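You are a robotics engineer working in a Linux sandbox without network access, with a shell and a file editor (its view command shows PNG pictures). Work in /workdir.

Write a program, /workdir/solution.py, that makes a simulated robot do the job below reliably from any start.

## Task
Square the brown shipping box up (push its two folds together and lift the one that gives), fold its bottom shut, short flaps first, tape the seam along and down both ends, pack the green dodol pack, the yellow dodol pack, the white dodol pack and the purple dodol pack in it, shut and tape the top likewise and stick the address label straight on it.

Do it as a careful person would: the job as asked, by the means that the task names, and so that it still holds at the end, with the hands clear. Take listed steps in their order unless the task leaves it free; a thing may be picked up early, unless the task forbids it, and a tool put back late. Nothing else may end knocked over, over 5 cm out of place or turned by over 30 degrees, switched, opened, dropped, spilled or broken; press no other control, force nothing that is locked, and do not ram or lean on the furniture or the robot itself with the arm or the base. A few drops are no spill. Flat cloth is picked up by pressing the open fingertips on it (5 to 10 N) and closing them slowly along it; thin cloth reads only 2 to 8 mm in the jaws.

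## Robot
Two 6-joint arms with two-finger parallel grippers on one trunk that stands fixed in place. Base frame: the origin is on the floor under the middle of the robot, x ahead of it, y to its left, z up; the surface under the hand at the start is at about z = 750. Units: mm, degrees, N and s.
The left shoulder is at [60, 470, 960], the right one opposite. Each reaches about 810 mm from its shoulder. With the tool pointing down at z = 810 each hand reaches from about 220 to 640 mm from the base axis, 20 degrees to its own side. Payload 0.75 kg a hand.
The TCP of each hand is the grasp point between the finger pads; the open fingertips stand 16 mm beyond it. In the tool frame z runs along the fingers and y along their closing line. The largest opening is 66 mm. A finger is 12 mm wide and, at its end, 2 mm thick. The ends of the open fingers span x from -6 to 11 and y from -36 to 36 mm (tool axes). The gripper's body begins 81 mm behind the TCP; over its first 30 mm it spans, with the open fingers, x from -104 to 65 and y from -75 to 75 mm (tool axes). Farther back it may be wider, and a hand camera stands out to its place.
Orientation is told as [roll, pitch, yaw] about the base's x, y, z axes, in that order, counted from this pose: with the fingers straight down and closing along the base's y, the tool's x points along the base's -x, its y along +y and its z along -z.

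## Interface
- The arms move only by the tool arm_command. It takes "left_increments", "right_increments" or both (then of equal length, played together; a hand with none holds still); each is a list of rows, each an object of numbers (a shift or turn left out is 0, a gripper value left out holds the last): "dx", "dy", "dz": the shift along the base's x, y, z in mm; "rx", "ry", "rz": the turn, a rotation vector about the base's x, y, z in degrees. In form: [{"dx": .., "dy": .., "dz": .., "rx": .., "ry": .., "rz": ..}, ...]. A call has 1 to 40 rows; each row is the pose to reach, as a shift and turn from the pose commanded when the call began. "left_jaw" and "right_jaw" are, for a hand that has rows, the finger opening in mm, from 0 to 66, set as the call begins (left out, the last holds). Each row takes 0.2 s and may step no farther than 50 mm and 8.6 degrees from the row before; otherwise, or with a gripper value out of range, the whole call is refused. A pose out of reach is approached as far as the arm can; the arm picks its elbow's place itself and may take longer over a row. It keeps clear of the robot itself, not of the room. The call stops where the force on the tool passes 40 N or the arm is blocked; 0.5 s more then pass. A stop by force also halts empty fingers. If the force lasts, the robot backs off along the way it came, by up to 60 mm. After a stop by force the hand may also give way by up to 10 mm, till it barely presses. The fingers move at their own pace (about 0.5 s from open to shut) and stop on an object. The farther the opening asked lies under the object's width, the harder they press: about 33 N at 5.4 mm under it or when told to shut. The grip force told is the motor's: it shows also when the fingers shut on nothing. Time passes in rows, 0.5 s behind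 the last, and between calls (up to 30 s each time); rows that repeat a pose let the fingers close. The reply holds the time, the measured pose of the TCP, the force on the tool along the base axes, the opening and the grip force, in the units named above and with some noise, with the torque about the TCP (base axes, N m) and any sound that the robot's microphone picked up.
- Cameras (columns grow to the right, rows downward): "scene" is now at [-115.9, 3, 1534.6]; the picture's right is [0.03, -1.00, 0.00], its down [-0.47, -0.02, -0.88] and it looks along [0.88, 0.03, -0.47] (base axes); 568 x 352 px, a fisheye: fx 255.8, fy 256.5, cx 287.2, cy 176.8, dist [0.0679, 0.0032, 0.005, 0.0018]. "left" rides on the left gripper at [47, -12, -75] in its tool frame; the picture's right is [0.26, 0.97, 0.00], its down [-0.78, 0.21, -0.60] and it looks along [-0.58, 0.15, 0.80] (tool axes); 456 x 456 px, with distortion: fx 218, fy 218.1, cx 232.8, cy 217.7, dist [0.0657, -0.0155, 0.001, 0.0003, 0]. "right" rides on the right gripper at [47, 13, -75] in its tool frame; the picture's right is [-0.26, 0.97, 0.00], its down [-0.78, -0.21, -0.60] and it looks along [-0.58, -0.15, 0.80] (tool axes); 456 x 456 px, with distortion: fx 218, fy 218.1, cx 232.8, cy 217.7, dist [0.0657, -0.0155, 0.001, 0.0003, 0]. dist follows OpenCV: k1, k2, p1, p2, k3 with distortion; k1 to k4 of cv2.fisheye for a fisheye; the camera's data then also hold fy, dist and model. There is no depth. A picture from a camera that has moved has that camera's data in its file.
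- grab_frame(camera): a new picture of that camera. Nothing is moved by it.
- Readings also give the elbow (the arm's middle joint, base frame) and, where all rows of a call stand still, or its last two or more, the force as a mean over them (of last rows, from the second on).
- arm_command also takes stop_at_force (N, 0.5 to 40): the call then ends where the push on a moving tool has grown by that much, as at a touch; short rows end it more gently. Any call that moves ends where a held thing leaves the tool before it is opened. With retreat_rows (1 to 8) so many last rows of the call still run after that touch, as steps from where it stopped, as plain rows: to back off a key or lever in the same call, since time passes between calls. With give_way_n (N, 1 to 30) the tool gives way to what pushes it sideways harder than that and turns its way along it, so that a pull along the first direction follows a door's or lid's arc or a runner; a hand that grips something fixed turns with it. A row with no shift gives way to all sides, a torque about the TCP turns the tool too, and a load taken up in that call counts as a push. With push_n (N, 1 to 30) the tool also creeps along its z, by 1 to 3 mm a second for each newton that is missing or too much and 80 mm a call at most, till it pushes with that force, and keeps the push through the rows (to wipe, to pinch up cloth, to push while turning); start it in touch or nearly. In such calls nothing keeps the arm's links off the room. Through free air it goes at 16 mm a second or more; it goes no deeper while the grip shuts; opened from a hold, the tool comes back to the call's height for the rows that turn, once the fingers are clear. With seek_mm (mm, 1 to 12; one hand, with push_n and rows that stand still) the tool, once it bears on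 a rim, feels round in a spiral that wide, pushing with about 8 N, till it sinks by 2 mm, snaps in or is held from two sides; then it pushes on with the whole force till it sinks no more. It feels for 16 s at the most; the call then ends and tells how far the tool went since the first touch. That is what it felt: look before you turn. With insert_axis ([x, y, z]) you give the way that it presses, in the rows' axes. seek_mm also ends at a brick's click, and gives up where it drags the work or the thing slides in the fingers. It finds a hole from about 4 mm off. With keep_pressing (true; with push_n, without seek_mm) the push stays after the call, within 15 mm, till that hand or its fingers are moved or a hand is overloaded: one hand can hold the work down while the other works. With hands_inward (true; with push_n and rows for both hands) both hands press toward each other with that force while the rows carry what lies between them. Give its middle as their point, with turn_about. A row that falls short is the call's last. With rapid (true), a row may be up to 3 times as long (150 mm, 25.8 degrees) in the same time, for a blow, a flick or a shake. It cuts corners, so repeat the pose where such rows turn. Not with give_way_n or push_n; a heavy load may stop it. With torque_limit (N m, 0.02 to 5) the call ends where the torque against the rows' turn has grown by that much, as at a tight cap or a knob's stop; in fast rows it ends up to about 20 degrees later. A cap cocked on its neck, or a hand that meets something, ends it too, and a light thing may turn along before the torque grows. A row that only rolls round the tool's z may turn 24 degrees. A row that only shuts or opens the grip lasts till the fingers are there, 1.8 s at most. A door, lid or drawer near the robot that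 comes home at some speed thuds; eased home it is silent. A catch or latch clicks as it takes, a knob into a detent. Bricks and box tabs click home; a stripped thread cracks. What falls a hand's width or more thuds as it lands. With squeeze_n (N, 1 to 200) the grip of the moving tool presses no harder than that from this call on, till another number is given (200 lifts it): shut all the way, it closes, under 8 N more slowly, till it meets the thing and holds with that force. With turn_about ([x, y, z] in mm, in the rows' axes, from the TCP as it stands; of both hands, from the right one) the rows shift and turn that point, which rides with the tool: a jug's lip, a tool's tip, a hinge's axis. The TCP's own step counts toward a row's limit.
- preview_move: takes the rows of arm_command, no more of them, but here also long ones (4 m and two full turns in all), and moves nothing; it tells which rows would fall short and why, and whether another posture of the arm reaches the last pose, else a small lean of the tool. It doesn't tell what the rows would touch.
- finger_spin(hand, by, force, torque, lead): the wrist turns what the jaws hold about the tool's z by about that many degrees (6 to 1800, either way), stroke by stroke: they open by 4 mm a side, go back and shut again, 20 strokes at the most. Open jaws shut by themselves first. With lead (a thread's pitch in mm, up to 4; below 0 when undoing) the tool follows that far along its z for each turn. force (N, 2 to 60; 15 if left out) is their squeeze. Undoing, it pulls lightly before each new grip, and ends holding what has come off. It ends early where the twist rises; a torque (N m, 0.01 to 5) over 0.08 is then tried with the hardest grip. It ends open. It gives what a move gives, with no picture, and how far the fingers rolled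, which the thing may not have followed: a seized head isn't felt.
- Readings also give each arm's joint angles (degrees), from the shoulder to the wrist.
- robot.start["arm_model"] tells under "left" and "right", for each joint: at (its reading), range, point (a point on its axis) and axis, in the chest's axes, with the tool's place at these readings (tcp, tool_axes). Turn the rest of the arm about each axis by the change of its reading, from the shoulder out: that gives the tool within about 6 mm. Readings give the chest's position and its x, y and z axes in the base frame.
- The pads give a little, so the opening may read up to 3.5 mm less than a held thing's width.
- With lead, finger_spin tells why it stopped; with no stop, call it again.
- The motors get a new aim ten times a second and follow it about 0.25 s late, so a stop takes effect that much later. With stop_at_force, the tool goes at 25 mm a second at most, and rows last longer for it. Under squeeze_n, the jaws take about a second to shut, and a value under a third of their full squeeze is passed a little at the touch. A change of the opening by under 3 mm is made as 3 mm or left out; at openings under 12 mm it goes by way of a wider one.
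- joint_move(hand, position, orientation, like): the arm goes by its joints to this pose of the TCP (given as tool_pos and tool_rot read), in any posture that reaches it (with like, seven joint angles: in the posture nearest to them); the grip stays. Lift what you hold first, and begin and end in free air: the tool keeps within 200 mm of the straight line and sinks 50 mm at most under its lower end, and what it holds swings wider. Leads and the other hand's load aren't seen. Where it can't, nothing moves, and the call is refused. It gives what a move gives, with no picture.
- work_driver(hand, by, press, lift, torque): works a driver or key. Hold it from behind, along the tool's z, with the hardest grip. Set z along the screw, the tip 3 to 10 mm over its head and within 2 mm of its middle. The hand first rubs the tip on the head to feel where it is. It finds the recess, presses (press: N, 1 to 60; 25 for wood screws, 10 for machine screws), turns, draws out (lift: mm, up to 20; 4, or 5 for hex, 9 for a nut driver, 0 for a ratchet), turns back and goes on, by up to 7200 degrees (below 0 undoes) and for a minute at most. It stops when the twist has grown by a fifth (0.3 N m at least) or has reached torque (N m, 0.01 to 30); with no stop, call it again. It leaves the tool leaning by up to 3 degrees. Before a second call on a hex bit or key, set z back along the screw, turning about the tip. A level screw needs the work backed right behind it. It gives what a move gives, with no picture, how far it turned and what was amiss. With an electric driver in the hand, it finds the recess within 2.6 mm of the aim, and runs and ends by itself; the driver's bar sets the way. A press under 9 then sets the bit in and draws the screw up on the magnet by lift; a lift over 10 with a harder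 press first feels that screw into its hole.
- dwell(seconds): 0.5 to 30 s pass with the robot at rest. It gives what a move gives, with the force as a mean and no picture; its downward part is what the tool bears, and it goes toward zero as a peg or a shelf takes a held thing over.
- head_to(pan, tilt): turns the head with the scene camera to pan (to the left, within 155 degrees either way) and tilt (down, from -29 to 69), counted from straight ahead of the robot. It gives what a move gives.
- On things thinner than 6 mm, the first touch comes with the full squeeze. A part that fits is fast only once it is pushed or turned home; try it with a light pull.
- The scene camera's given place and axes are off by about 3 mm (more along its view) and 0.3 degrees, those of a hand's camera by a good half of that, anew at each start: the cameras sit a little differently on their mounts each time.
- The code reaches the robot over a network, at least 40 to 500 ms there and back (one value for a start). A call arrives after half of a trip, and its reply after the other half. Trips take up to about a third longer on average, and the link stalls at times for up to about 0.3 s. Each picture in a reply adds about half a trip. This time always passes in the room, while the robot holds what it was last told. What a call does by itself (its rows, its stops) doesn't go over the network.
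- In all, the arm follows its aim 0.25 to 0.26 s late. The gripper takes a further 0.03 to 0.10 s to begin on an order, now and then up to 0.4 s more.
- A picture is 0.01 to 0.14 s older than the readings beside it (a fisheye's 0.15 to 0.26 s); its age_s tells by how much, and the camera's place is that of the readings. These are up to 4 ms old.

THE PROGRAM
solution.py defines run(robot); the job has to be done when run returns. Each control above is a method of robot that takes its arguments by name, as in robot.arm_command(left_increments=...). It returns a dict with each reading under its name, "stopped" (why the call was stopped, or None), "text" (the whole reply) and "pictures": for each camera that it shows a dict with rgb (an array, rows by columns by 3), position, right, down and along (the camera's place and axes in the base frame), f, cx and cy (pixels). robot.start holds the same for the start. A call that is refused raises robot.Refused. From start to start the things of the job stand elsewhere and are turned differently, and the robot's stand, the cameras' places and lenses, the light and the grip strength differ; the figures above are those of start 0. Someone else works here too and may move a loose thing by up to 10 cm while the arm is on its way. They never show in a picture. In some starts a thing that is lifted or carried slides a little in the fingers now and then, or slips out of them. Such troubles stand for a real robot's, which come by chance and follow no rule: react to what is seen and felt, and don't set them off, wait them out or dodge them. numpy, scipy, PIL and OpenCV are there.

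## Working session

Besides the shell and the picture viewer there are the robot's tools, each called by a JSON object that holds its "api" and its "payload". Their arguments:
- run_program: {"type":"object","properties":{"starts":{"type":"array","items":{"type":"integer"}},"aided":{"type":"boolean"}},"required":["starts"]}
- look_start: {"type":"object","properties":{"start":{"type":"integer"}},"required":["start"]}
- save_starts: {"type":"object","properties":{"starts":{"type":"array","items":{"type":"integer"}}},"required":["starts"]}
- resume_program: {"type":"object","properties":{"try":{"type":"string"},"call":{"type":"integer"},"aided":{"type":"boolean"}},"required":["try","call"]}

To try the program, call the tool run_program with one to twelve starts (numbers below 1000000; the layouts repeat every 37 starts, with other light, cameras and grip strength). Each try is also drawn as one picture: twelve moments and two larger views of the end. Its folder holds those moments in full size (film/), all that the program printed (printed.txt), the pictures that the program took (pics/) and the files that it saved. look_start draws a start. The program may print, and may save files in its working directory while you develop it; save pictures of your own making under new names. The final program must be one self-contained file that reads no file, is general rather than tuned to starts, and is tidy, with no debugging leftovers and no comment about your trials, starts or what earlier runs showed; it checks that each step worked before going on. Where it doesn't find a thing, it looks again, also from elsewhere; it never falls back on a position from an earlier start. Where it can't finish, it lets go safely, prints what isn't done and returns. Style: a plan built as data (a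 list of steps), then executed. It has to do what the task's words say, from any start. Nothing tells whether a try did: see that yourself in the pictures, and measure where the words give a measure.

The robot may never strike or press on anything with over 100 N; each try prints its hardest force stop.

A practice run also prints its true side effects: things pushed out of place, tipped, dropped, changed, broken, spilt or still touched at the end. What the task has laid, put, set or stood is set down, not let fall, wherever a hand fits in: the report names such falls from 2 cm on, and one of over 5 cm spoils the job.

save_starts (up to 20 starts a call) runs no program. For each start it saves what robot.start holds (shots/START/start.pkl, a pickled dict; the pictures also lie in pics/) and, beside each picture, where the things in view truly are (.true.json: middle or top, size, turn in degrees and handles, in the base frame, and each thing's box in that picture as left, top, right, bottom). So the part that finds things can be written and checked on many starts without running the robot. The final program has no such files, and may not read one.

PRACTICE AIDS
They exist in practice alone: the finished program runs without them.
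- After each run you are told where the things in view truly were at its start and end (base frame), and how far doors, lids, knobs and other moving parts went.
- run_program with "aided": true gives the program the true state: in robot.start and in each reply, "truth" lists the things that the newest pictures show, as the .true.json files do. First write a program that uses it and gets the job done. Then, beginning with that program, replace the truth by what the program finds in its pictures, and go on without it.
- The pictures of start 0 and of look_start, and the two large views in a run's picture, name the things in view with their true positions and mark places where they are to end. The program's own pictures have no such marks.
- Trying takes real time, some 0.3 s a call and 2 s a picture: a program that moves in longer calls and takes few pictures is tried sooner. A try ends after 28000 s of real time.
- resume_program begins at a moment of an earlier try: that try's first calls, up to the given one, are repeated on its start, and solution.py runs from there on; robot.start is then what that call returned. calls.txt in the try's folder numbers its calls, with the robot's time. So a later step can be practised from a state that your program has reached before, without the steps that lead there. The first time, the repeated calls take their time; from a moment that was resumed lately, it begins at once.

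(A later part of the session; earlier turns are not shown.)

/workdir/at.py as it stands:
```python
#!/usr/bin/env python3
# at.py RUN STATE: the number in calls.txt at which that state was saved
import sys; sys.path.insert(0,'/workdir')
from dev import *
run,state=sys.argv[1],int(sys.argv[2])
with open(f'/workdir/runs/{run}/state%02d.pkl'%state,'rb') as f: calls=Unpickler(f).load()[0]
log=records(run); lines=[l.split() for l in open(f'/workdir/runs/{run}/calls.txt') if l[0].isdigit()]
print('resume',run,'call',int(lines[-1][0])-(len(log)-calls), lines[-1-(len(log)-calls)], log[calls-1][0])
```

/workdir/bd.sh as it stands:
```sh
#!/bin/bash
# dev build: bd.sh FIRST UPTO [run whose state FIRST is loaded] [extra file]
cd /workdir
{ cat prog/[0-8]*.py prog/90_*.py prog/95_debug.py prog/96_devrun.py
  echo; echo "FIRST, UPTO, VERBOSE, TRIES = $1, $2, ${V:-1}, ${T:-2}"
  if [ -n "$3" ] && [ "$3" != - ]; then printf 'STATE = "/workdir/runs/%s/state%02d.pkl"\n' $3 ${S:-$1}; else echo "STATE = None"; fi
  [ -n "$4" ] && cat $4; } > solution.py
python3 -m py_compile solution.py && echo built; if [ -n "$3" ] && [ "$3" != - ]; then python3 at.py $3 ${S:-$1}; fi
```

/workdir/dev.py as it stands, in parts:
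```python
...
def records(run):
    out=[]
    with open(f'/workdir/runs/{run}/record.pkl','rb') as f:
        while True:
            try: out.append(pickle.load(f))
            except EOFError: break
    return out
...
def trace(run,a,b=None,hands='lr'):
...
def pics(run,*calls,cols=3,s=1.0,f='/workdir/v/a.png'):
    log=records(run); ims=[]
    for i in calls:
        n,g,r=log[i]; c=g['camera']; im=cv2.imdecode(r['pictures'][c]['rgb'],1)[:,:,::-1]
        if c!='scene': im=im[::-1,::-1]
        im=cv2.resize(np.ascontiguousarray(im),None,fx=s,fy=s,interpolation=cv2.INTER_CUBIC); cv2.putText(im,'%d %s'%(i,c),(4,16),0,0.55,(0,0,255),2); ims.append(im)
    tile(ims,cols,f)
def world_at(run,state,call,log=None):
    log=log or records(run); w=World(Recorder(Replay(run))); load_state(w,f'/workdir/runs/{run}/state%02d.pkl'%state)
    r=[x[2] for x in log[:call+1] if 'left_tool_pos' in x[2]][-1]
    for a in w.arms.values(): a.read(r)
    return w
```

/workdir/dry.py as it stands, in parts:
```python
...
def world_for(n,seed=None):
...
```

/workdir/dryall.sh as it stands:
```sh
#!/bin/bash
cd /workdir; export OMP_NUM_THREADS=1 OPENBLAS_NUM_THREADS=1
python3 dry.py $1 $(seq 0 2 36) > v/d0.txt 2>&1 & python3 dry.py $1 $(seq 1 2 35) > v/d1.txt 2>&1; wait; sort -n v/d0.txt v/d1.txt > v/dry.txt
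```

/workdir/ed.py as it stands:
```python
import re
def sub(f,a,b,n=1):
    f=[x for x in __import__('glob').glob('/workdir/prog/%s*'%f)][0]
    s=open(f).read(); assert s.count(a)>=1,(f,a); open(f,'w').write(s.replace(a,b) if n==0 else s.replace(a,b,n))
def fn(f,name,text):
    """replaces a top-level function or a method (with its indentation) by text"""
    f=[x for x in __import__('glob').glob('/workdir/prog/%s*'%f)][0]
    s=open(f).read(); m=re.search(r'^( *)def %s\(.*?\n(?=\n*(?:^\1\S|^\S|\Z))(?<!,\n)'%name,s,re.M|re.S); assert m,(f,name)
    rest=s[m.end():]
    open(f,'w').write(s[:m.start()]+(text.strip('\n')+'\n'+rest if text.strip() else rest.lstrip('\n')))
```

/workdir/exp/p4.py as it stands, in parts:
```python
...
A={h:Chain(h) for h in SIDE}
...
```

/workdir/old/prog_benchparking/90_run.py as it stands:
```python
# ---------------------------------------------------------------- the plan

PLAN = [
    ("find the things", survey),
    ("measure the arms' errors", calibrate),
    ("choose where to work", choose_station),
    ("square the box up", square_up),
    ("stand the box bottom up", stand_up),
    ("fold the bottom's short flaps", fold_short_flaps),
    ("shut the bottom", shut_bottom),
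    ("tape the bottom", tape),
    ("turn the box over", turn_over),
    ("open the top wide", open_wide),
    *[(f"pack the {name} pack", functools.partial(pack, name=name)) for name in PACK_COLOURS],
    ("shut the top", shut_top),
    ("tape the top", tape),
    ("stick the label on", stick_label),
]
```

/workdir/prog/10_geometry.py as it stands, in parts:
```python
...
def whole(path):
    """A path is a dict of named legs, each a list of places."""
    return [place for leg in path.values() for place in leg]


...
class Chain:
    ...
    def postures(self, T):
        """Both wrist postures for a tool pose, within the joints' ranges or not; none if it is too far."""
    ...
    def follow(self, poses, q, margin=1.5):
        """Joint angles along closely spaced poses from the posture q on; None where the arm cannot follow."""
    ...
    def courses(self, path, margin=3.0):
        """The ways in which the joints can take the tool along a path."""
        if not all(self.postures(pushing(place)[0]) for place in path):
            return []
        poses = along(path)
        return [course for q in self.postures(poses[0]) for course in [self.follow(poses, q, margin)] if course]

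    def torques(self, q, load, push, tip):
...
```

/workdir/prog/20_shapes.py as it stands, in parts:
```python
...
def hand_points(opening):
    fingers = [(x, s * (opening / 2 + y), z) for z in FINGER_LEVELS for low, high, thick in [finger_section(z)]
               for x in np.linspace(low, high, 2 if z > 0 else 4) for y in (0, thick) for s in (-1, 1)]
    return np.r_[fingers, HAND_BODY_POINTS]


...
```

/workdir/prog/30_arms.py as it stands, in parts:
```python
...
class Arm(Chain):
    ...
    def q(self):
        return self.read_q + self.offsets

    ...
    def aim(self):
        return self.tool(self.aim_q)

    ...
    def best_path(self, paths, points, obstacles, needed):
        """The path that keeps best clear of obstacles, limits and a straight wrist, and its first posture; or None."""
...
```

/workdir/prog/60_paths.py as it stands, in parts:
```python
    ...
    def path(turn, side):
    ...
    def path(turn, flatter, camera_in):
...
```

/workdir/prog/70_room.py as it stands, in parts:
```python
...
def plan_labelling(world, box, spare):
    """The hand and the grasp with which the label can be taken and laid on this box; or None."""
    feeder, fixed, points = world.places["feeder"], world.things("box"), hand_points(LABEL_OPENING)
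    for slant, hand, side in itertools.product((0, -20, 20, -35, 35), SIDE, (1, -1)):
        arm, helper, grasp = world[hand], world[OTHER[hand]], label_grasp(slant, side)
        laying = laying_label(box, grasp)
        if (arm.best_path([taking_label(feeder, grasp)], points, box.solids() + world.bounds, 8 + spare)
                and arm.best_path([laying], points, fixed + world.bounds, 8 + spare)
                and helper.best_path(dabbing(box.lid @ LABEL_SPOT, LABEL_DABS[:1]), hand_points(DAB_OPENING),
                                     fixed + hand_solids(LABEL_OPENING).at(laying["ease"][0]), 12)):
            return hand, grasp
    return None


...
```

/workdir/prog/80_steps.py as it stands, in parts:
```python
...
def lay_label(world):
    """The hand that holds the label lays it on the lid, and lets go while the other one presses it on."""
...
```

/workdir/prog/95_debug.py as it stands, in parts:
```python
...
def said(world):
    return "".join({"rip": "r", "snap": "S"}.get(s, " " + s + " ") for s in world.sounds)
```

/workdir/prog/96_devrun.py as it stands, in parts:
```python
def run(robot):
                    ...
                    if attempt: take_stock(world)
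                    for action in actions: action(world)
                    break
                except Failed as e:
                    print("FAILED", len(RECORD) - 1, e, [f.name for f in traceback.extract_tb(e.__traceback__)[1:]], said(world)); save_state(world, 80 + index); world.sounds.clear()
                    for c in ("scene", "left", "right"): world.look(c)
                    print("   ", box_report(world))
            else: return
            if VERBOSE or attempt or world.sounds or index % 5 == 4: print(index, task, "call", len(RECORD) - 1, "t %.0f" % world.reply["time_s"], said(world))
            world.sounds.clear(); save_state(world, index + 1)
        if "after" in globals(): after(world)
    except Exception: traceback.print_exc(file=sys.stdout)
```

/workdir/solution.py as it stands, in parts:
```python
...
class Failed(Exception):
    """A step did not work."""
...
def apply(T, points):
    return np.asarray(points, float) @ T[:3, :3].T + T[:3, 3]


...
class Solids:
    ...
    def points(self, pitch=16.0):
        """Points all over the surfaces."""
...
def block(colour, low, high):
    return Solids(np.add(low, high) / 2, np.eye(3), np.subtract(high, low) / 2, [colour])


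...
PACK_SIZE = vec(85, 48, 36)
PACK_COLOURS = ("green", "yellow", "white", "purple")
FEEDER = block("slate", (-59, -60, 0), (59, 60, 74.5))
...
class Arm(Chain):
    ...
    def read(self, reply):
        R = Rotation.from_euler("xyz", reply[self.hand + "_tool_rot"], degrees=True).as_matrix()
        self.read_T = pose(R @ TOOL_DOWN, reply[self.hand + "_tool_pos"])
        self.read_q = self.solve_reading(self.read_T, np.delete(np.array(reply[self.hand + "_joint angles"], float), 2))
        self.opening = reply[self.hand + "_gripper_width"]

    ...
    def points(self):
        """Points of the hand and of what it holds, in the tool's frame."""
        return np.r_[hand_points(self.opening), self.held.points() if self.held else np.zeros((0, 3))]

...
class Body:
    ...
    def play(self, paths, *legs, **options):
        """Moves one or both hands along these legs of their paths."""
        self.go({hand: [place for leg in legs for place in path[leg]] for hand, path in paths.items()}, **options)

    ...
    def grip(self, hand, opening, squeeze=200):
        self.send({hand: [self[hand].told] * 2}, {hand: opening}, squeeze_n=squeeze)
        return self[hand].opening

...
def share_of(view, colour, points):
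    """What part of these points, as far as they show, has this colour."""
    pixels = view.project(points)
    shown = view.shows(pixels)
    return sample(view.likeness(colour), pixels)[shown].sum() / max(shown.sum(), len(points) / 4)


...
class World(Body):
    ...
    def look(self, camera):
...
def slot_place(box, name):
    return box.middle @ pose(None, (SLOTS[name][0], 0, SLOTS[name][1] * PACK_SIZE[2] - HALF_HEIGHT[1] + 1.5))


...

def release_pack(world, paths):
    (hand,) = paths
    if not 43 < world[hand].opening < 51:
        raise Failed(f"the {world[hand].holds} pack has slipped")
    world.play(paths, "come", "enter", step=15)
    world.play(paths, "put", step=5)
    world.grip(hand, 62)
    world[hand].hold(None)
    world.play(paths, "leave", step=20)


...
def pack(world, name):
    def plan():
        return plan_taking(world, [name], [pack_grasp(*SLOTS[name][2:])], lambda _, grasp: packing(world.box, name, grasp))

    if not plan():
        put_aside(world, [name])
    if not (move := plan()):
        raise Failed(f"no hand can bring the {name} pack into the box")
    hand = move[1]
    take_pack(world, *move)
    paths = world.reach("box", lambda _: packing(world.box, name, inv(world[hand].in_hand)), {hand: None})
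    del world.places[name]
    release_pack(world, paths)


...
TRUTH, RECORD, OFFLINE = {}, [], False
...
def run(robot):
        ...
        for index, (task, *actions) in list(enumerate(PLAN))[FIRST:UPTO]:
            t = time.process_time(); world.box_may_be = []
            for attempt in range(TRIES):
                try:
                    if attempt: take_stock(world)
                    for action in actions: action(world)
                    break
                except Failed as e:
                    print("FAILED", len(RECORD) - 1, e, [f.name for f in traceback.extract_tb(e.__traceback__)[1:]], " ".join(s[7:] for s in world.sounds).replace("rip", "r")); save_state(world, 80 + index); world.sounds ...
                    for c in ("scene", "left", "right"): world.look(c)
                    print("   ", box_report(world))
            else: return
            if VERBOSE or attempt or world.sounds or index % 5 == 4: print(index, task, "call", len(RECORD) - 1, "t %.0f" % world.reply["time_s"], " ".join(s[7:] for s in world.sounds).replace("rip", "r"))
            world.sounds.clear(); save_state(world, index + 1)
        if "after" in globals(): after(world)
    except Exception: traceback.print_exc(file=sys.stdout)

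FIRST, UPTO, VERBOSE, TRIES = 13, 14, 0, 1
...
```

```bash
cd /workdir; cat > v/dbg.py <<'E'
import sys; sys.path.insert(0,'/workdir')
import dry, traceback
from dev import *
import dev
w=dry.world_for(36)
try:
    for i,(name,*acts) in list(enumerate(dev.PLAN))[1:]: [a(w) for a in acts if a is not dev.calibrate]
except Failed as e:
    tb=e.__traceback__
    while tb.tb_next: tb=tb.tb_next; print(tb.tb_frame.f_code.co_name,tb.tb_lineno)
    L=tb.tb_frame.f_locals; A=w['left']; print(A.aim_q, A.aim[:3,3])
    for T,_ in L['rows']['left']: print(T[:3,3],A.postures(T))
E
python3 v/dbg.py
```

```text
lay_label 366
play 188
go 182
[60.8 27.3 91.5  7.3  1.2 82.7] [364.7 -77.5 954.5]
[364.7 -77.5 954.5] [array([60.8, 27.3, 91.5,  7.3,  1.2, 82.7]), array([  60.8,   27.3,   91.5, -172.7,   -1.2,  -97.3])]
[364.7 -77.5 945.8] [array([ 60.8,  28.1,  92. , 133.8,   0.2, -43.9]), array([ 60.8,  28.1,  92. , -46.2,  -0.2, 136.1])]
[364.7 -77.5 937. ] [array([ 60.8,  29. ,  92.5, 174.1,   1.5, -84.2]), array([60.8, 29. , 92.5, -5.9, -1.5, 95.8])]
[364.7 -77.5 928.2] [array([ 60.8,  29.8,  92.9, 176.9,   2.7, -86.9]), array([60.8, 29.8, 92.9, -3.1, -2.7, 93.1])]
[364.7 -77.5 919.5] [array([ 60.8,  30.8,  93.2, 177.8,   4. , -87.9]), array([60.8, 30.8, 93.2, -2.2, -4. , 92.1])]
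```

```bash
cd /workdir; python3 - <<'E'
from ed import *
sub('10','''        """The ways in which the joints can take the tool along a path."""''','''        """The ways in which the joints can take the tool along a path, clear of their limits and a straight wrist."""''')
sub('10','''        return [course for q in self.postures(poses[0]) for course in [self.follow(poses, q, margin)] if course]
''','''        courses = [self.follow(poses, q, margin) for q in self.postures(poses[0])]
        return [course for course in courses if course and min(abs(q[4]) for q in course) > margin + 2]
''')
sub('70','''                and arm.best_path([laying], points, fixed + world.bounds, 8 + spare)
''','''                and arm.courses(whole(laying), 9) and arm.best_path([laying], points, fixed + world.bounds, 8 + spare)
''')
E
./dryall.sh; grep -c FAILED v/dry.txt; grep FAILED v/dry.txt; grep -o "label [a-z]* -*[0-9]* [+-]*1" v/dry.txt | sort | uniq -c; grep -E " [RL] 3[5-8][0-9],-[0-9]*,-26" v/dry.txt
```

```text
0
      3 label left -20 +1
      8 label left -20 -1
     17 label left 0 +1
      8 label left 0 -1
      1 label right 35 +1
2 st 370,-45 l:g l:y l:w l:p R 440,-277,-90>405,-260,-90 sq 405,-235,-90 R 370,-45,-26>370,-85,-26 label left -20 -1 t1251 cpu9
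22 st 385,-40 l:y l:g l:w l:p R 383,-104,-87>390,-80,-87 sq 390,-80,-87 R 385,-40,-26>385,-120,-26 label left -20 -1 t1255 cpu9
36 st 355,-65 l:g l:y l:w l:p R 482,-318,-105>420,-280,-105 LR 420,-280,-105>420,-280,-90 R 420,-280,-90>405,-280,-90 sq 405,-255,-90 R 355,-65,-26>375,-165,-26 label left -20 -1 t1322 cpu10
```

```bash
cd /workdir; python3 -c "
from dev import *
log=records('080_start20')
L=[(i,g['camera']) for i,(n,g,r) in enumerate(log) if n=='grab_frame' and 50<i<105]; print(L)
pics('080_start20',65,79,92,102,cols=4,s=1.0)
"
```

```text
[(53, 'left'), (54, 'scene'), (60, 'left'), (65, 'left'), (66, 'scene'), (73, 'left'), (79, 'left'), (80, 'scene'), (86, 'left'), (92, 'left'), (93, 'scene'), (101, 'left'), (102, 'right'), (103, 'scene')]
```

View /workdir/v/a.png

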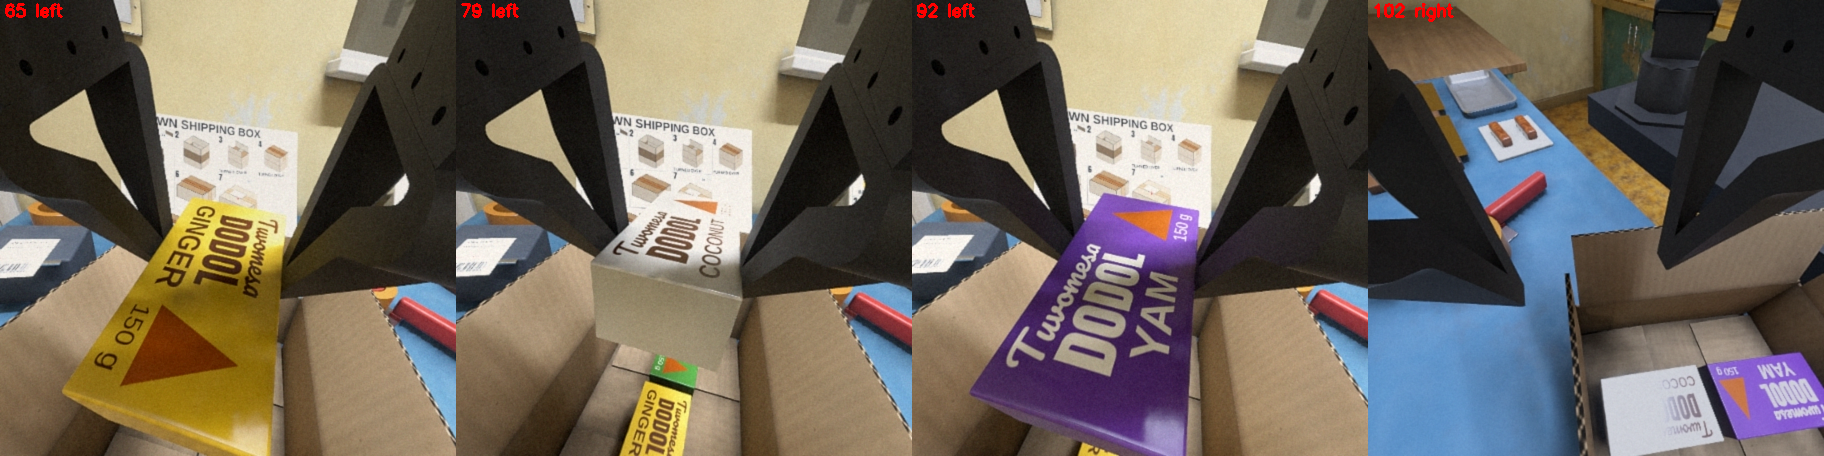

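```bash
cd /workdir; python3 - <<'E'
from ed import *
sub('80','''    del world.places[name]
    release_pack(world, paths)
''','''    release_pack(world, paths)
    if share_of(world.look(hand), name, apply(slot_place(world.box, name), PACK_TOP)) < 0.2:
        raise Failed(f"the {name} pack is not in its place in the box")
    del world.places[name]
''')
sub('20','''PACK_COLOURS = (''','''PACK_TOP = block("", (-36, -18, 36), (36, 18, 36.1)).points(5)
PACK_COLOURS = (''')
sub('80','''    if not 43 < world[hand].opening < 51:
        raise Failed(f"the {world[hand].holds} pack has slipped")
    world.play(paths, "come", "enter", step=15)
    world.play(paths, "put", step=5)
    world.grip(hand, 62)
''','''    for leg, step in (("come", 15), ("enter", 15), ("put", 5)):
        if not 43 < world[hand].opening < 51:
            raise Failed(f"the {world[hand].holds} pack has slipped")
        world.play(paths, leg, step=step)
    world.grip(hand, 62)
''')
sub('96','''            if VERBOSE or attempt or world.sounds or index % 5 == 4: print(index, task, "call", len(RECORD) - 1, "t %.0f" % world.reply["time_s"], said(world))
''','''            if VERBOSE: print(index, task, "call", len(RECORD) - 1, "t %.0f" % world.reply["time_s"], said(world))
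            elif attempt or world.sounds or index == 15: print("%d@%d" % (index, len(RECORD) - 1), said(world), end="; ")
''')
sub('96','''print("FAILED", len(RECORD) - 1, e,''','''print("FAILED %d@%d" % (index, len(RECORD) - 1), e,''')
E
cat > final.sh <<'E'
#!/bin/bash
cd /workdir; cat prog/[0-8]*.py prog/90_*.py | python3 -c "
import sys; print(sys.stdin.read().rstrip())" > solution.py; python3 -m py_compile solution.py && wc -l solution.py
E
chmod +x final.sh; V=0 T=3 ./bd.sh 0 16
```

```text
built
```

{"api": "run_program", "payload": {"starts": [0,1,2,3], "aided": true}}

```text
start 0: the program ran to its end; ended at 1474 s after 497 calls; force stops 1, the hardest at 40 N; side effects: none; picture: runs/082_start0/film.png
truly, at the start (base frame, mm): brown shipping box middle [398.0, -185.0, 752.0], turned -73.0 degrees; green dodol pack middle [355.0, 161.0, 768.0], turned -10.0 degrees; brown shipping box inside top [358.0, -198.0, 833.0], turned -73.0 degrees; yellow dodol pack middle [401.0, 51.0, 768.0], turned 33.0 degrees; white dodol pack middle [463.0, 162.0, 768.0], turned 0.0 degrees; purple dodol pack middle [519.0, 53.0, 768.0], turned 5.0 degrees; address label middle [643.0, 88.0, 825.0], turned -78.0 degrees; brown shipping box left wall middle [389.0, -156.0, 758.0], turned to 2.0 degrees (shut 90.0, open 0.0); brown shipping box left bottom flap middle [308.0, -182.0, 758.0], turned to 0.0 degrees (shut 90.0, open 0.0); brown shipping box front bottom flap middle [313.0, -212.0, 752.0], turned to 0.0 degrees (shut 90.0, open 0.0); brown shipping box left top flap middle [470.0, -131.0, 758.0], turned to 0.0 degrees (shut 90.0, open 0.0); brown shipping box front top flap middle [483.0, -159.0, 752.0], turned to 0.0 degrees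 (shut 90.0, open 0.0); brown shipping box back wall middle [446.0, -338.0, 761.0], turned to 178.0 degrees (shut 90.0, open 0.0); brown shipping box back bottom flap middle [361.0, -364.0, 761.0], turned to 0.0 degrees (shut 90.0, open 0.0); brown shipping box back top flap middle [531.0, -311.0, 761.0], turned to 0.0 degrees (shut 90.0, open 0.0)
truly, at the end (base frame, mm): brown shipping box middle [417.0, 32.0, 800.0], turned -25.0 degrees; address label middle [397.0, -9.0, 850.0], turned -117.0 degrees; red tape gun middle [551.0, -540.0, 779.0], turned 17.0 degrees
truly, parts that move: brown shipping box left wall turns from 90 (shut) to 0 (open) degrees: 2 at the start, 2 to 135 on the way, 87.6 at the end; brown shipping box left bottom flap turns from 90 (shut) to 0 (open) degrees: 0 at the start, 0 to 146.2 on the way, 89.7 at the end; brown shipping box front bottom flap turns from 90 (shut) to 0 (open) degrees: 0 at the start, -2.4 to 90.3 on the way, 90 at the end; brown shipping box left top flap turns from 90 (shut) to 0 (open) degrees: 0 at the start, 0 to 99.9 on the way, 90 at the end; brown shipping box front top flap turns from 90 (shut) to 0 (open) degrees: 0 at the start, -31.9 to 90.3 on the way, 90.3 at the end; brown shipping box back wall turns from 90 (shut) to 0 (open) degrees: 178 at the start, 45 to 178 on the way, 92.4 at the end; brown shipping box back bottom flap turns from 90 (shut) to 0 (open) degrees: 0 at the start, -6.1 to 90.3 on the way, 90 at the end; brown shipping box back top flap turns from 90 (shut) to 0 (open) degrees: 0 at the start, -33.9 to 90.3 on the way, 90.2 at the end
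6@241 rrrrrrrrrrrrrrrrrS; 13@435 rrrrrrrrrrrrrrrrrS; FAILED 14@446 a move was stopped: stopped in row 9 (left hand): the force on the tool passed its limit at 40 N (the readings are from after the stop); the commanded pose is now the measured one ['take_label', 'play', 'go', 'send'] 
    box u 382 -39 -25 sq 90 [90 90 90 90] TRUE sq 88 [90 90 90 90] err -6.1 1.8 0.0 yaw -0.0 tilt 0
14@477 ; 15@497 ;

start 1: the program ran to its end; ended at 444 s after 166 calls; force stops 3, the hardest at 47 N; side effects: order soursop is still touched; order ginger is still touched; order coconut is still touched; order yam is still touched; picture: runs/082_start1/film.png
truly, at the start (base frame, mm): brown shipping box middle [451.0, -97.0, 752.0], turned -102.0 degrees; green dodol pack middle [357.0, 235.0, 768.0], turned -7.0 degrees; brown shipping box inside top [410.0, -89.0, 833.0], turned -102.0 degrees; yellow dodol pack middle [368.0, 122.0, 768.0], turned 85.0 degrees; white dodol pack middle [465.0, 229.0, 768.0], turned 118.0 degrees; purple dodol pack middle [478.0, 116.0, 768.0], turned -70.0 degrees; address label middle [629.0, 223.0, 825.0], turned -113.0 degrees; brown shipping box left bottom flap middle [375.0, -50.0, 758.0], turned to 0.0 degrees (shut 90.0, open 0.0); brown shipping box front bottom flap middle [365.0, -79.0, 752.0], turned to 0.0 degrees (shut 90.0, open 0.0); brown shipping box left wall middle [458.0, -68.0, 758.0], turned to 2.0 degrees (shut 90.0, open 0.0); brown shipping box back bottom flap middle [331.0, -235.0, 761.0], turned to 0.0 degrees (shut 90.0, open 0.0); brown shipping box back wall middle [418.0, -254.0, 761.0], turned to 178.0 degrees (shut 90.0, open 0.0); brown shipping box left top flap middle [541.0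, -86.0, 758.0], turned to 0.0 degrees (shut 90.0, open 0.0); brown shipping box front top flap middle [538.0, -116.0, 752.0], turned to 0.0 degrees (shut 90.0, open 0.0); brown shipping box back top flap middle [504.0, -273.0, 761.0], turned to 0.0 degrees (shut 90.0, open 0.0); label feeder middle [664.0, 208.0, 787.0], turned -113.0 degrees
truly, at the end (base frame, mm): brown shipping box middle [409.0, -131.0, 752.0], turned -101.0 degrees; green dodol pack middle [56.0, 79.0, 851.0], turned -90.0 degrees; brown shipping box inside top [367.0, -123.0, 834.0], turned -101.0 degrees; yellow dodol pack middle [-45.0, 81.0, 851.0], turned 90.0 degrees; white dodol pack middle [56.0, 212.0, 851.0], turned 90.0 degrees; purple dodol pack middle [-43.0, 213.0, 851.0], turned -90.0 degrees; address label middle [629.0, 223.0, 825.0], turned -113.0 degrees; brown shipping box left wall middle [415.0, -101.0, 759.0], turned to 2.0 degrees (shut 90.0, open 0.0); brown shipping box right wall middle [372.0, -318.0, 754.0], turned to 2.0 degrees (shut 90.0, open 0.0); brown shipping box left top flap middle [498.0, -118.0, 759.0], turned to 0.0 degrees (shut 90.0, open 0.0); brown shipping box left bottom flap middle [331.0, -85.0, 759.0], turned to 0.1 degrees (shut 90.0, open 0.0); brown shipping box right bottom flap middle [289.0, -301.0, 754.0], turned to -0.0 degrees (shut 90.0, open 0.0); brown shipping box back wall middle [378.0, -288.0, 761.0], turned to 178.0 degrees (shut 90.0, open 0.0); brown shipping box front bottom flap middle [322.0, -114.0, 752.0], turned to -0.0 degrees (shut 90.0, open 0.0); brown shipping box back bottom flap middle [291.0, -271.0, 761.0], turned to 0.1 degrees (shut 90.0, open 0.0); brown shipping box back top flap middle [465.0, -305.0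, 761.0], turned to 0.4 degrees (shut 90.0, open 0.0)
truly, parts that move: brown shipping box left bottom flap turns from 90 (shut) to 0 (open) degrees: 0 at the start, 0 to 0.1 on the way, 0.1 at the end; brown shipping box front bottom flap turns from 90 (shut) to 0 (open) degrees: 0 at the start, 0 to 0 on the way, -0 at the end; brown shipping box left wall turns from 90 (shut) to 0 (open) degrees: 2 at the start, 2 to 2 on the way, 2 at the end; brown shipping box back bottom flap turns from 90 (shut) to 0 (open) degrees: 0 at the start, 0 to 0.1 on the way, 0.1 at the end; brown shipping box back wall turns from 90 (shut) to 0 (open) degrees: 178 at the start, 178 to 178 on the way, 178 at the end; brown shipping box left top flap turns from 90 (shut) to 0 (open) degrees: 0 at the start, 0 to 0 on the way, 0 at the end; brown shipping box front top flap turns from 90 (shut) to 0 (open) degrees: 0 at the start, 0 to 0 on the way, 0 at the end; brown shipping box back top flap turns from 90 (shut) to 0 (open) degrees: 0 at the start, 0 to 0.4 on the way, 0.4 at the end
FAILED 3@119 a move was stopped: stopped in row 9 (right hand): the force on the tool passed its limit at 46 N (the readings are from after the stop); the commanded pose is now the measured one ['loosen', 'play', 'go', 'send'] 
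    box l 408 -159 -101 sq 2 [0 0 0 0] TRUE sq 2 [0 0 0 0] err -2.4 4.2 -0.2 yaw 0.0 tilt 0
FAILED 3@141 a move was stopped: stopped in row 9 (right hand): the force on the tool passed its limit at 47 N (the readings are from after the stop); the commanded pose is now the measured one ['loosen', 'play', 'go', 'send'] 
    box l 402 -182 -101 sq 2 [0 0 0 0] TRUE sq 2 [0 0 0 0] err -2.4 3.7 -0.2 yaw -0.0 tilt 0
FAILED 3@163 a move was stopped: stopped in row 10 (right hand): the force on the tool passed its limit at 46 N (the readings are from after the stop); the commanded pose is now the measured one ['loosen', 'play', 'go', 'send'] 
    box l 397 -208 -102 sq 2 [0 0 0 0] TRUE sq 2 [0 0 0 0] err -2.1 3.5 -0.3 yaw -0.5 tilt 0

start 2: the program ran to its end; ended at 1631 s after 510 calls; force stops 0; side effects: none; picture: runs/082_start2/film.png
truly, at the start (base frame, mm): brown shipping box middle [440.0, -198.0, 752.0], turned -90.0 degrees; green dodol pack middle [330.0, 92.0, 768.0], turned -3.0 degrees; brown shipping box inside top [398.0, -198.0, 833.0], turned -90.0 degrees; yellow dodol pack middle [297.0, -28.0, 768.0], turned 76.0 degrees; white dodol pack middle [474.0, 119.0, 768.0], turned 170.0 degrees; purple dodol pack middle [420.0, -30.0, 768.0], turned 162.0 degrees; address label middle [563.0, 57.0, 825.0], turned -90.0 degrees; brown shipping box left bottom flap middle [355.0, -167.0, 758.0], turned to 0.0 degrees (shut 90.0, open 0.0); brown shipping box front bottom flap middle [351.0, -198.0, 752.0], turned to 0.0 degrees (shut 90.0, open 0.0); brown shipping box left wall middle [440.0, -167.0, 758.0], turned to 2.0 degrees (shut 90.0, open 0.0); brown shipping box back bottom flap middle [351.0, -357.0, 761.0], turned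 to 0.0 degrees (shut 90.0, open 0.0); brown shipping box left top flap middle [525.0, -167.0, 758.0], turned to 0.0 degrees (shut 90.0, open 0.0); brown shipping box back wall middle [440.0, -357.0, 761.0], turned to 178.0 degrees (shut 90.0, open 0.0); brown shipping box front top flap middle [529.0, -198.0, 752.0], turned to 0.0 degrees (shut 90.0, open 0.0); label feeder middle [601.0, 58.0, 787.0], turned -90.0 degrees; brown shipping box back top flap middle [529.0, -357.0, 761.0], turned to 0.0 degrees (shut 90.0, open 0.0)
truly, at the end (base frame, mm): brown shipping box middle [414.0, 8.0, 800.0], turned -23.0 degrees; address label middle [396.0, -36.0, 850.0], turned -113.0 degrees; red tape gun middle [505.0, -592.0, 779.0], turned 45.0 degrees
truly, parts that move: brown shipping box left bottom flap turns from 90 (shut) to 0 (open) degrees: 0 at the start, 0 to 145.9 on the way, 89.7 at the end; brown shipping box front bottom flap turns from 90 (shut) to 0 (open) degrees: 0 at the start, -2.3 to 90.3 on the way, 90 at the end; brown shipping box left wall turns from 90 (shut) to 0 (open) degrees: 2 at the start, 2 to 135 on the way, 88.2 at the end; brown shipping box back bottom flap turns from 90 (shut) to 0 (open) degrees: 0 at the start, -6.1 to 90.3 on the way, 90 at the end; brown shipping box left top flap turns from 90 (shut) to 0 (open) degrees: 0 at the start, 0 to 100.3 on the way, 90 at the end; brown shipping box back wall turns from 90 (shut) to 0 (open) degrees: 178 at the start, 45 to 178 on the way, 91.8 at the end; brown shipping box front top flap turns from 90 (shut) to 0 (open) degrees: 0 at the start, -33.4 to 90.3 on the way, 90.3 at the end; brown shipping box back top flap turns from 90 (shut) to 0 (open) degrees: 0 at the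 start, -39.5 to 90.3 on the way, 90.2 at the end
6@247 rrrrrrrrrrrrrrrrrS; FAILED 13@388 a move was stopped: stopped in row 9 (right hand): the held thing left the tool; the commanded pose is now the measured one ['tape', 'approach', 'go_to', 'travel', 'send'] 
    box u 379 -42 -27 sq 90 [90 90 90 90] TRUE sq 88 [89 90 89 90] err -1.4 1.0 0.0 yaw 0.1 tilt 0
13@455 rrrrrrrrrrrrrrrrrrS; 15@510 ;

start 3: the program ran to its end; ended at 1714 s after 559 calls; force stops 0; side effects: order label is still touched; picture: runs/082_start3/film.png
truly, at the start (base frame, mm): brown shipping box middle [490.0, -97.0, 752.0], turned -90.0 degrees; green dodol pack middle [404.0, 181.0, 768.0], turned 104.0 degrees; brown shipping box inside top [448.0, -97.0, 833.0], turned -90.0 degrees; yellow dodol pack middle [380.0, 98.0, 768.0], turned 0.0 degrees; white dodol pack middle [498.0, 193.0, 768.0], turned 3.0 degrees; purple dodol pack middle [506.0, 117.0, 768.0], turned 165.0 degrees; address label middle [613.0, 158.0, 825.0], turned -90.0 degrees; brown shipping box left bottom flap middle [405.0, -67.0, 758.0], turned to 0.0 degrees (shut 90.0, open 0.0); brown shipping box front bottom flap middle [401.0, -97.0, 752.0], turned to 0.0 degrees (shut 90.0, open 0.0); brown shipping box left wall middle [490.0, -67.0, 758.0], turned to 2.0 degrees (shut 90.0, open 0.0); brown shipping box back bottom flap middle [401.0, -257.0, 761.0], turned to 0.0 degrees (shut 90.0, open 0.0); label feeder middle [651.0, 158.0, 787.0], turned -90.0 degrees; brown shipping box back wall middle [490.0, -257.0, 761.0], turned to 178.0 degrees (shut 90.0, open 0.0); brown shipping box left top flap middle [575.0, -67.0, 758.0], turned to 0.0 degrees (shut 90.0, open 0.0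); brown shipping box front top flap middle [579.0, -97.0, 752.0], turned to 0.0 degrees (shut 90.0, open 0.0); brown shipping box back top flap middle [579.0, -257.0, 761.0], turned to 0.0 degrees (shut 90.0, open 0.0)
truly, at the end (base frame, mm): address label middle [373.0, 531.0, 1133.0], turned 10.0 degrees; red tape gun middle [513.0, -508.0, 779.0], turned 9.0 degrees
truly, parts that move: brown shipping box left bottom flap turns from 90 (shut) to 0 (open) degrees: 0 at the start, 0 to 146.8 on the way, 89.7 at the end; brown shipping box front bottom flap turns from 90 (shut) to 0 (open) degrees: 0 at the start, -2.5 to 90.3 on the way, 90 at the end; brown shipping box left wall turns from 90 (shut) to 0 (open) degrees: 2 at the start, 2 to 135 on the way, 87.6 at the end; brown shipping box back bottom flap turns from 90 (shut) to 0 (open) degrees: 0 at the start, -2.1 to 90.3 on the way, 90 at the end; brown shipping box back wall turns from 90 (shut) to 0 (open) degrees: 178 at the start, 45 to 178 on the way, 92.4 at the end; brown shipping box left top flap turns from 90 (shut) to 0 (open) degrees: 0 at the start, 0 to 99.8 on the way, 90 at the end; brown shipping box front top flap turns from 90 (shut) to 0 (open) degrees: 0 at the start, -32.1 to 90.3 on the way, 90.3 at the end; brown shipping box back top flap turns from 90 (shut) to 0 (open) degrees: 0 at the start, -34.6 to 90.3 on the way, 90.3 at the end
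6@245 rrrrrrrrrrrrrrrrrrS; 13@428 rrrrrrrrrrrrrrrrrS; FAILED 14@470 cannot keep track of the box ['lay_label', 'reach'] 
    box u 381 -38 -24 sq 90 [90 90 90 90]
FAILED 14@513 cannot keep track of the box ['lay_label', 'reach'] 
    box u 380 -38 -24 sq 90 [90 90 90 90]
FAILED 14@556 cannot keep track of the box ['lay_label', 'reach'] 
    box u 380 -38 -24 sq 90 [90 90 90 90]
```

```bash
cd /workdir
python3 -c "
from dev import *
trace('082_start0',436,449,'l'); print(); trace('082_start1',108,122); print(); trace('082_start3',436,470,'l');print(); trace('082_start2',378,392,'r')
" | cut -c1-170
```

```text
436 pic scene
437 arm_c t1325 l [ 360  531 1170] F[ 2  1 -1] j24.1
438 arm_c t1332 l [ 591  155 1048] F[1 0 3] j24.1
439 joint t1333 l [ 591  128 1028] F[3 1 2] j24.1
440 joint t1334 l [586 102 995] F[2 1 2] j24.1
441 arm_c t1338 l [537  80 845] F[-6  8  5] j24.1
442 pic left
443 arm_c t1340 l [604  72 826] F[-11  10   5] j24.1
444 arm_c t1342 l [605  70 828] F[-17  11   8] j4.1
445 arm_c t1344 l [597  75 825] F[-4  4  0] j3.2 stopped in row 9 (left hand): the force on the tool passed its limit at 40 N (the readings are from after the stop); the 
446 joint t1345 l [597  75 825] F[ 6 -3 -8] j3.2
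447 pic scene
448 pic left

108 pic scene
109 arm_c t328 l [ 364  529 1172] F[-2 -2 -2] j0.0 | r [ 360 -529 1172] F[ 8 -1  4] j66.1
110 arm_c t335 l [447  50 812] F[-11   9   3] j0.0 | r [ 359 -529 1172] F[ 5 -1  2] j66.1
111 arm_c t336 l [447  49 812] F[-8  8  2] j0.0 | r [ 359 -529 1172] F[ 6 -2  2] j12.9
112 arm_c t342 l [447  48 812] F[-6  5  3] j0.0 | r [ 362 -369  819] F[ 3 -2  5] j12.9
113 pic left
114 pic right
115 pic scene
116 arm_c t345 l [445  48 774] F[-2  2  4] j0.0 | r [ 362 -369  782] F[ 0 -1  4] j12.9
117 arm_c t348 l [443  38 759] F[ 6 -5 -1] j0.0 | r [ 364 -365  770] F[3 1 1] j12.9 stopped in row 9 (right hand): the force on the tool passed its limit at 46 N (the rea
118 joint t348 l [443  37 759] F[-5  4  2] j0.0 | r [ 363 -365  771] F[ 1  0 -1] j12.9
119 joint t349 l [443  37 759] F[-4  6  2] j0.0 | r [ 364 -365  771] F[0 0 4] j12.9
120 pic scene
121 pic left

436 arm_c t1381 l [556 140 930] F[ 8 -8 -7] j0.0
437 arm_c t1384 l [371  -2 960] F[ 0 -2 -6] j0.0
438 pic left
439 pic scene
440 arm_c t1394 l [ 377  524 1165] F[ 0  0 -6] j0.0
441 arm_c t1395 l [ 361  529 1175] F[ 1  0 -7] j0.0
442 pic scene
443 arm_c t1405 l [402  28 978] F[-1  0  4] j0.0
444 arm_c t1406 l [369  -4 962] F[-1  0  3] j0.0
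445 pic left
446 pic scene
447 arm_c t1416 l [ 378  522 1165] F[ 1 -1 -5] j0.0
448 arm_c t1417 l [ 361  528 1176] F[ 1 -1 -7] j0.0
449 pic scene
450 arm_c t1426 l [400  26 977] F[ 0 -1  3] j0.0
451 arm_c t1428 l [369  -6 962] F[ 1 -1  4] j0.0
452 pic left
453 pic scene
454 arm_c t1437 l [ 378  524 1165] F[ 1 -1 -6] j0.0
455 arm_c t1438 l [ 360  531 1175] F[ 0 -1 -7] j0.0
456 pic scene
457 arm_c t1448 l [402  28 980] F[ 1 -2  4] j0.0
458 arm_c t1449 l [370  -4 962] F[ 0 -2  4] j0.0
459 pic left
460 pic scene
461 arm_c t1459 l [ 377  524 1166] F[ 0 -1 -7] j0.0
462 arm_c t1460 l [ 360  529 1176] F[ 1 -1 -7] j0.0
463 pic scene
464 arm_c t1470 l [400  27 979] F[ 1 -2  4] j0.0
465 arm_c t1471 l [368  -5 961] F[-2  4  3] j0.0
466 pic left
467 pic scene
468 arm_c t1481 l [ 376  524 1164] F[ 0  0 -6] j0.0
469 arm_c t1482 l [ 360  530 1175] F[ 1 -1 -7] j0.0

378 arm_c t1203 r [ 291 -105  954] F[ 6  8 -3] j65.9
379 arm_c t1204 r [ 291 -106  954] F[ 4  8 -2] j46.1
380 arm_c t1213 r [ 440 -566  858] F[2 0 4] j46.1
381 arm_c t1215 r [ 415 -622  845] F[1 0 2] j46.1
382 pic right
383 arm_c t1218 r [ 410 -620  769] F[-5  4  5] j46.1
384 arm_c t1220 r [ 411 -620  769] F[-5  2  6] j21.8
385 arm_c t1223 r [ 411 -623  843] F[ -1   1 -11] j21.8
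386 pic scene
387 arm_c t1226 r [ 486 -539  909] F[ 1 -1  0] j0.0 stopped in row 9 (right hand): the held thing left the tool; the commanded pose is now the measured one
388 joint t1228 r [ 486 -538  913] F[ 0  0 -6] j0.0
389 pic scene
390 pic left
391 pic right
```

```bash
cd /workdir; python3 -c "
from dev import *
log=records('082_start1')
for i in (108,113,114,115,116,117,118,119,120,121,122):
    r=log[i][2]; t={x['name'][19:]:x['centre'] for x in r.get('truth',[]) if x['name'].endswith('left wall') or x['name'].endswith('back wall')}
    print(i,t, r.get('right_joint angles'), r.get('right_torque'))
print(log[117][2]['text'][:900])
w=world_at('082_start1',83,117,log)
print(w['right'].offsets,w['right'].shoulder,w['left'].offsets,w['left'].shoulder)
for h,o in (('left',0),('right',13)):
    P=apply(w[h].T,hand_points(o)); print(h,P[P[:,2].argmin()], w[h].T[:3,2])
pics('082_start1',113,114,121,122,cols=4)
"
```

```text
108 {} None None
113 {'left wall': [425.0, -52.0, 758.0], 'back wall': [388.0, -238.0, 761.0]} None None
114 {'left wall': [425.0, -52.0, 758.0], 'back wall': [388.0, -238.0, 761.0]} None None
115 {'left wall': [425.0, -52.0, 758.0], 'back wall': [388.0, -238.0, 761.0]} None None
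116 {'left wall': [425.0, -52.0, 758.0], 'back wall': [388.0, -238.0, 761.0]} [-1.2, 20.3, 0.0, 134.0, 59.2, 39.0, -40.3] [0.15, 0.09, 0.18]
117 {'left wall': [425.0, -52.0, 758.0], 'back wall': [388.0, -239.0, 761.0]} [-0.7, 22.8, 0.0, 134.0, 63.4, 37.4, -44.3] [-0.23, -0.14, -0.04]
118 {'left wall': [425.0, -52.0, 758.0], 'back wall': [388.0, -239.0, 761.0]} [-0.7, 22.8, 0.0, 134.0, 63.4, 37.5, -44.3] [-0.17, -0.09, -0.08]
119 {'left wall': [425.0, -52.0, 758.0], 'back wall': [388.0, -239.0, 761.0]} [-0.8, 22.8, 0.0, 134.0, 63.9, 37.5, -44.9] [0.04, 0.06, 0.1]
120 {'left wall': [425.0, -52.0, 758.0], 'back wall': [388.0, -239.0, 761.0]} None None
121 {'left wall': [425.0, -52.0, 758.0], 'back wall': [388.0, -239.0, 761.0]} None None
122 {'left wall': [425.0, -52.0, 758.0], 'back wall': [388.0, -239.0, 761.0]} None None
time_s: 347.5
left_tool_pos: [442.6, 37.8, 759.4]
left_tool_rot: [-29.9, 0.4, -15.3]
left_wrist_force: [5.9, -5.4, -0.8]
left_torque: [0.15, 0.13, -0.16]
left_gripper_width: 0.0
left_finger_force: 25.7
left_joint angles: [39.4, 53.3, 0.0, 68.7, 36.0, 51.2, 2.8]
left_elbow: [272.9, 294.9, 1091.0]
right_tool_pos: [363.6, -365.3, 770.5]
right_tool_rot: [33.0, 3.0, -12.1]
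right_wrist_force: [3.1, 1.2, 1.2]
right_torque: [-0.23, -0.14, -0.04]
right_gripper_width: 12.9
right_finger_force: 0.1
right_joint angles: [-0.7, 22.8, 0.0, 134.0, 63.4, 37.4, -44.3]
right_elbow: [230.8, -471.9, 1213.0]
left joints allow a turn about the tool's z of: [170.0, -170.0]
right joints allow a turn about the tool's z of: [220.0, -130.0]
chest position: [-0.1, -0.1, 960.0]
chest axes: [[1.0, 0.0001, 0.0], [-0.0001, 1.0, 0.0], [0.0, 0.0, 1.0]]
head pan, tilt: [-12.0, 52.1]
stops so far: 1, the hardest at 46 N
stop
[-0.2 -0.1  0.2  1.6 -2.4 -3.2] [  57.9 -470.9  960.6] [-0.9  0.1 -0.4  2.8 -1.7  0.3] [ 55.3 472.8 960.2]
left [438.2  33.5 749.7] [-0.1 -0.5 -0.8]
right [ 372.6 -371.8  750.9] [ 0.1  0.5 -0.8]
```

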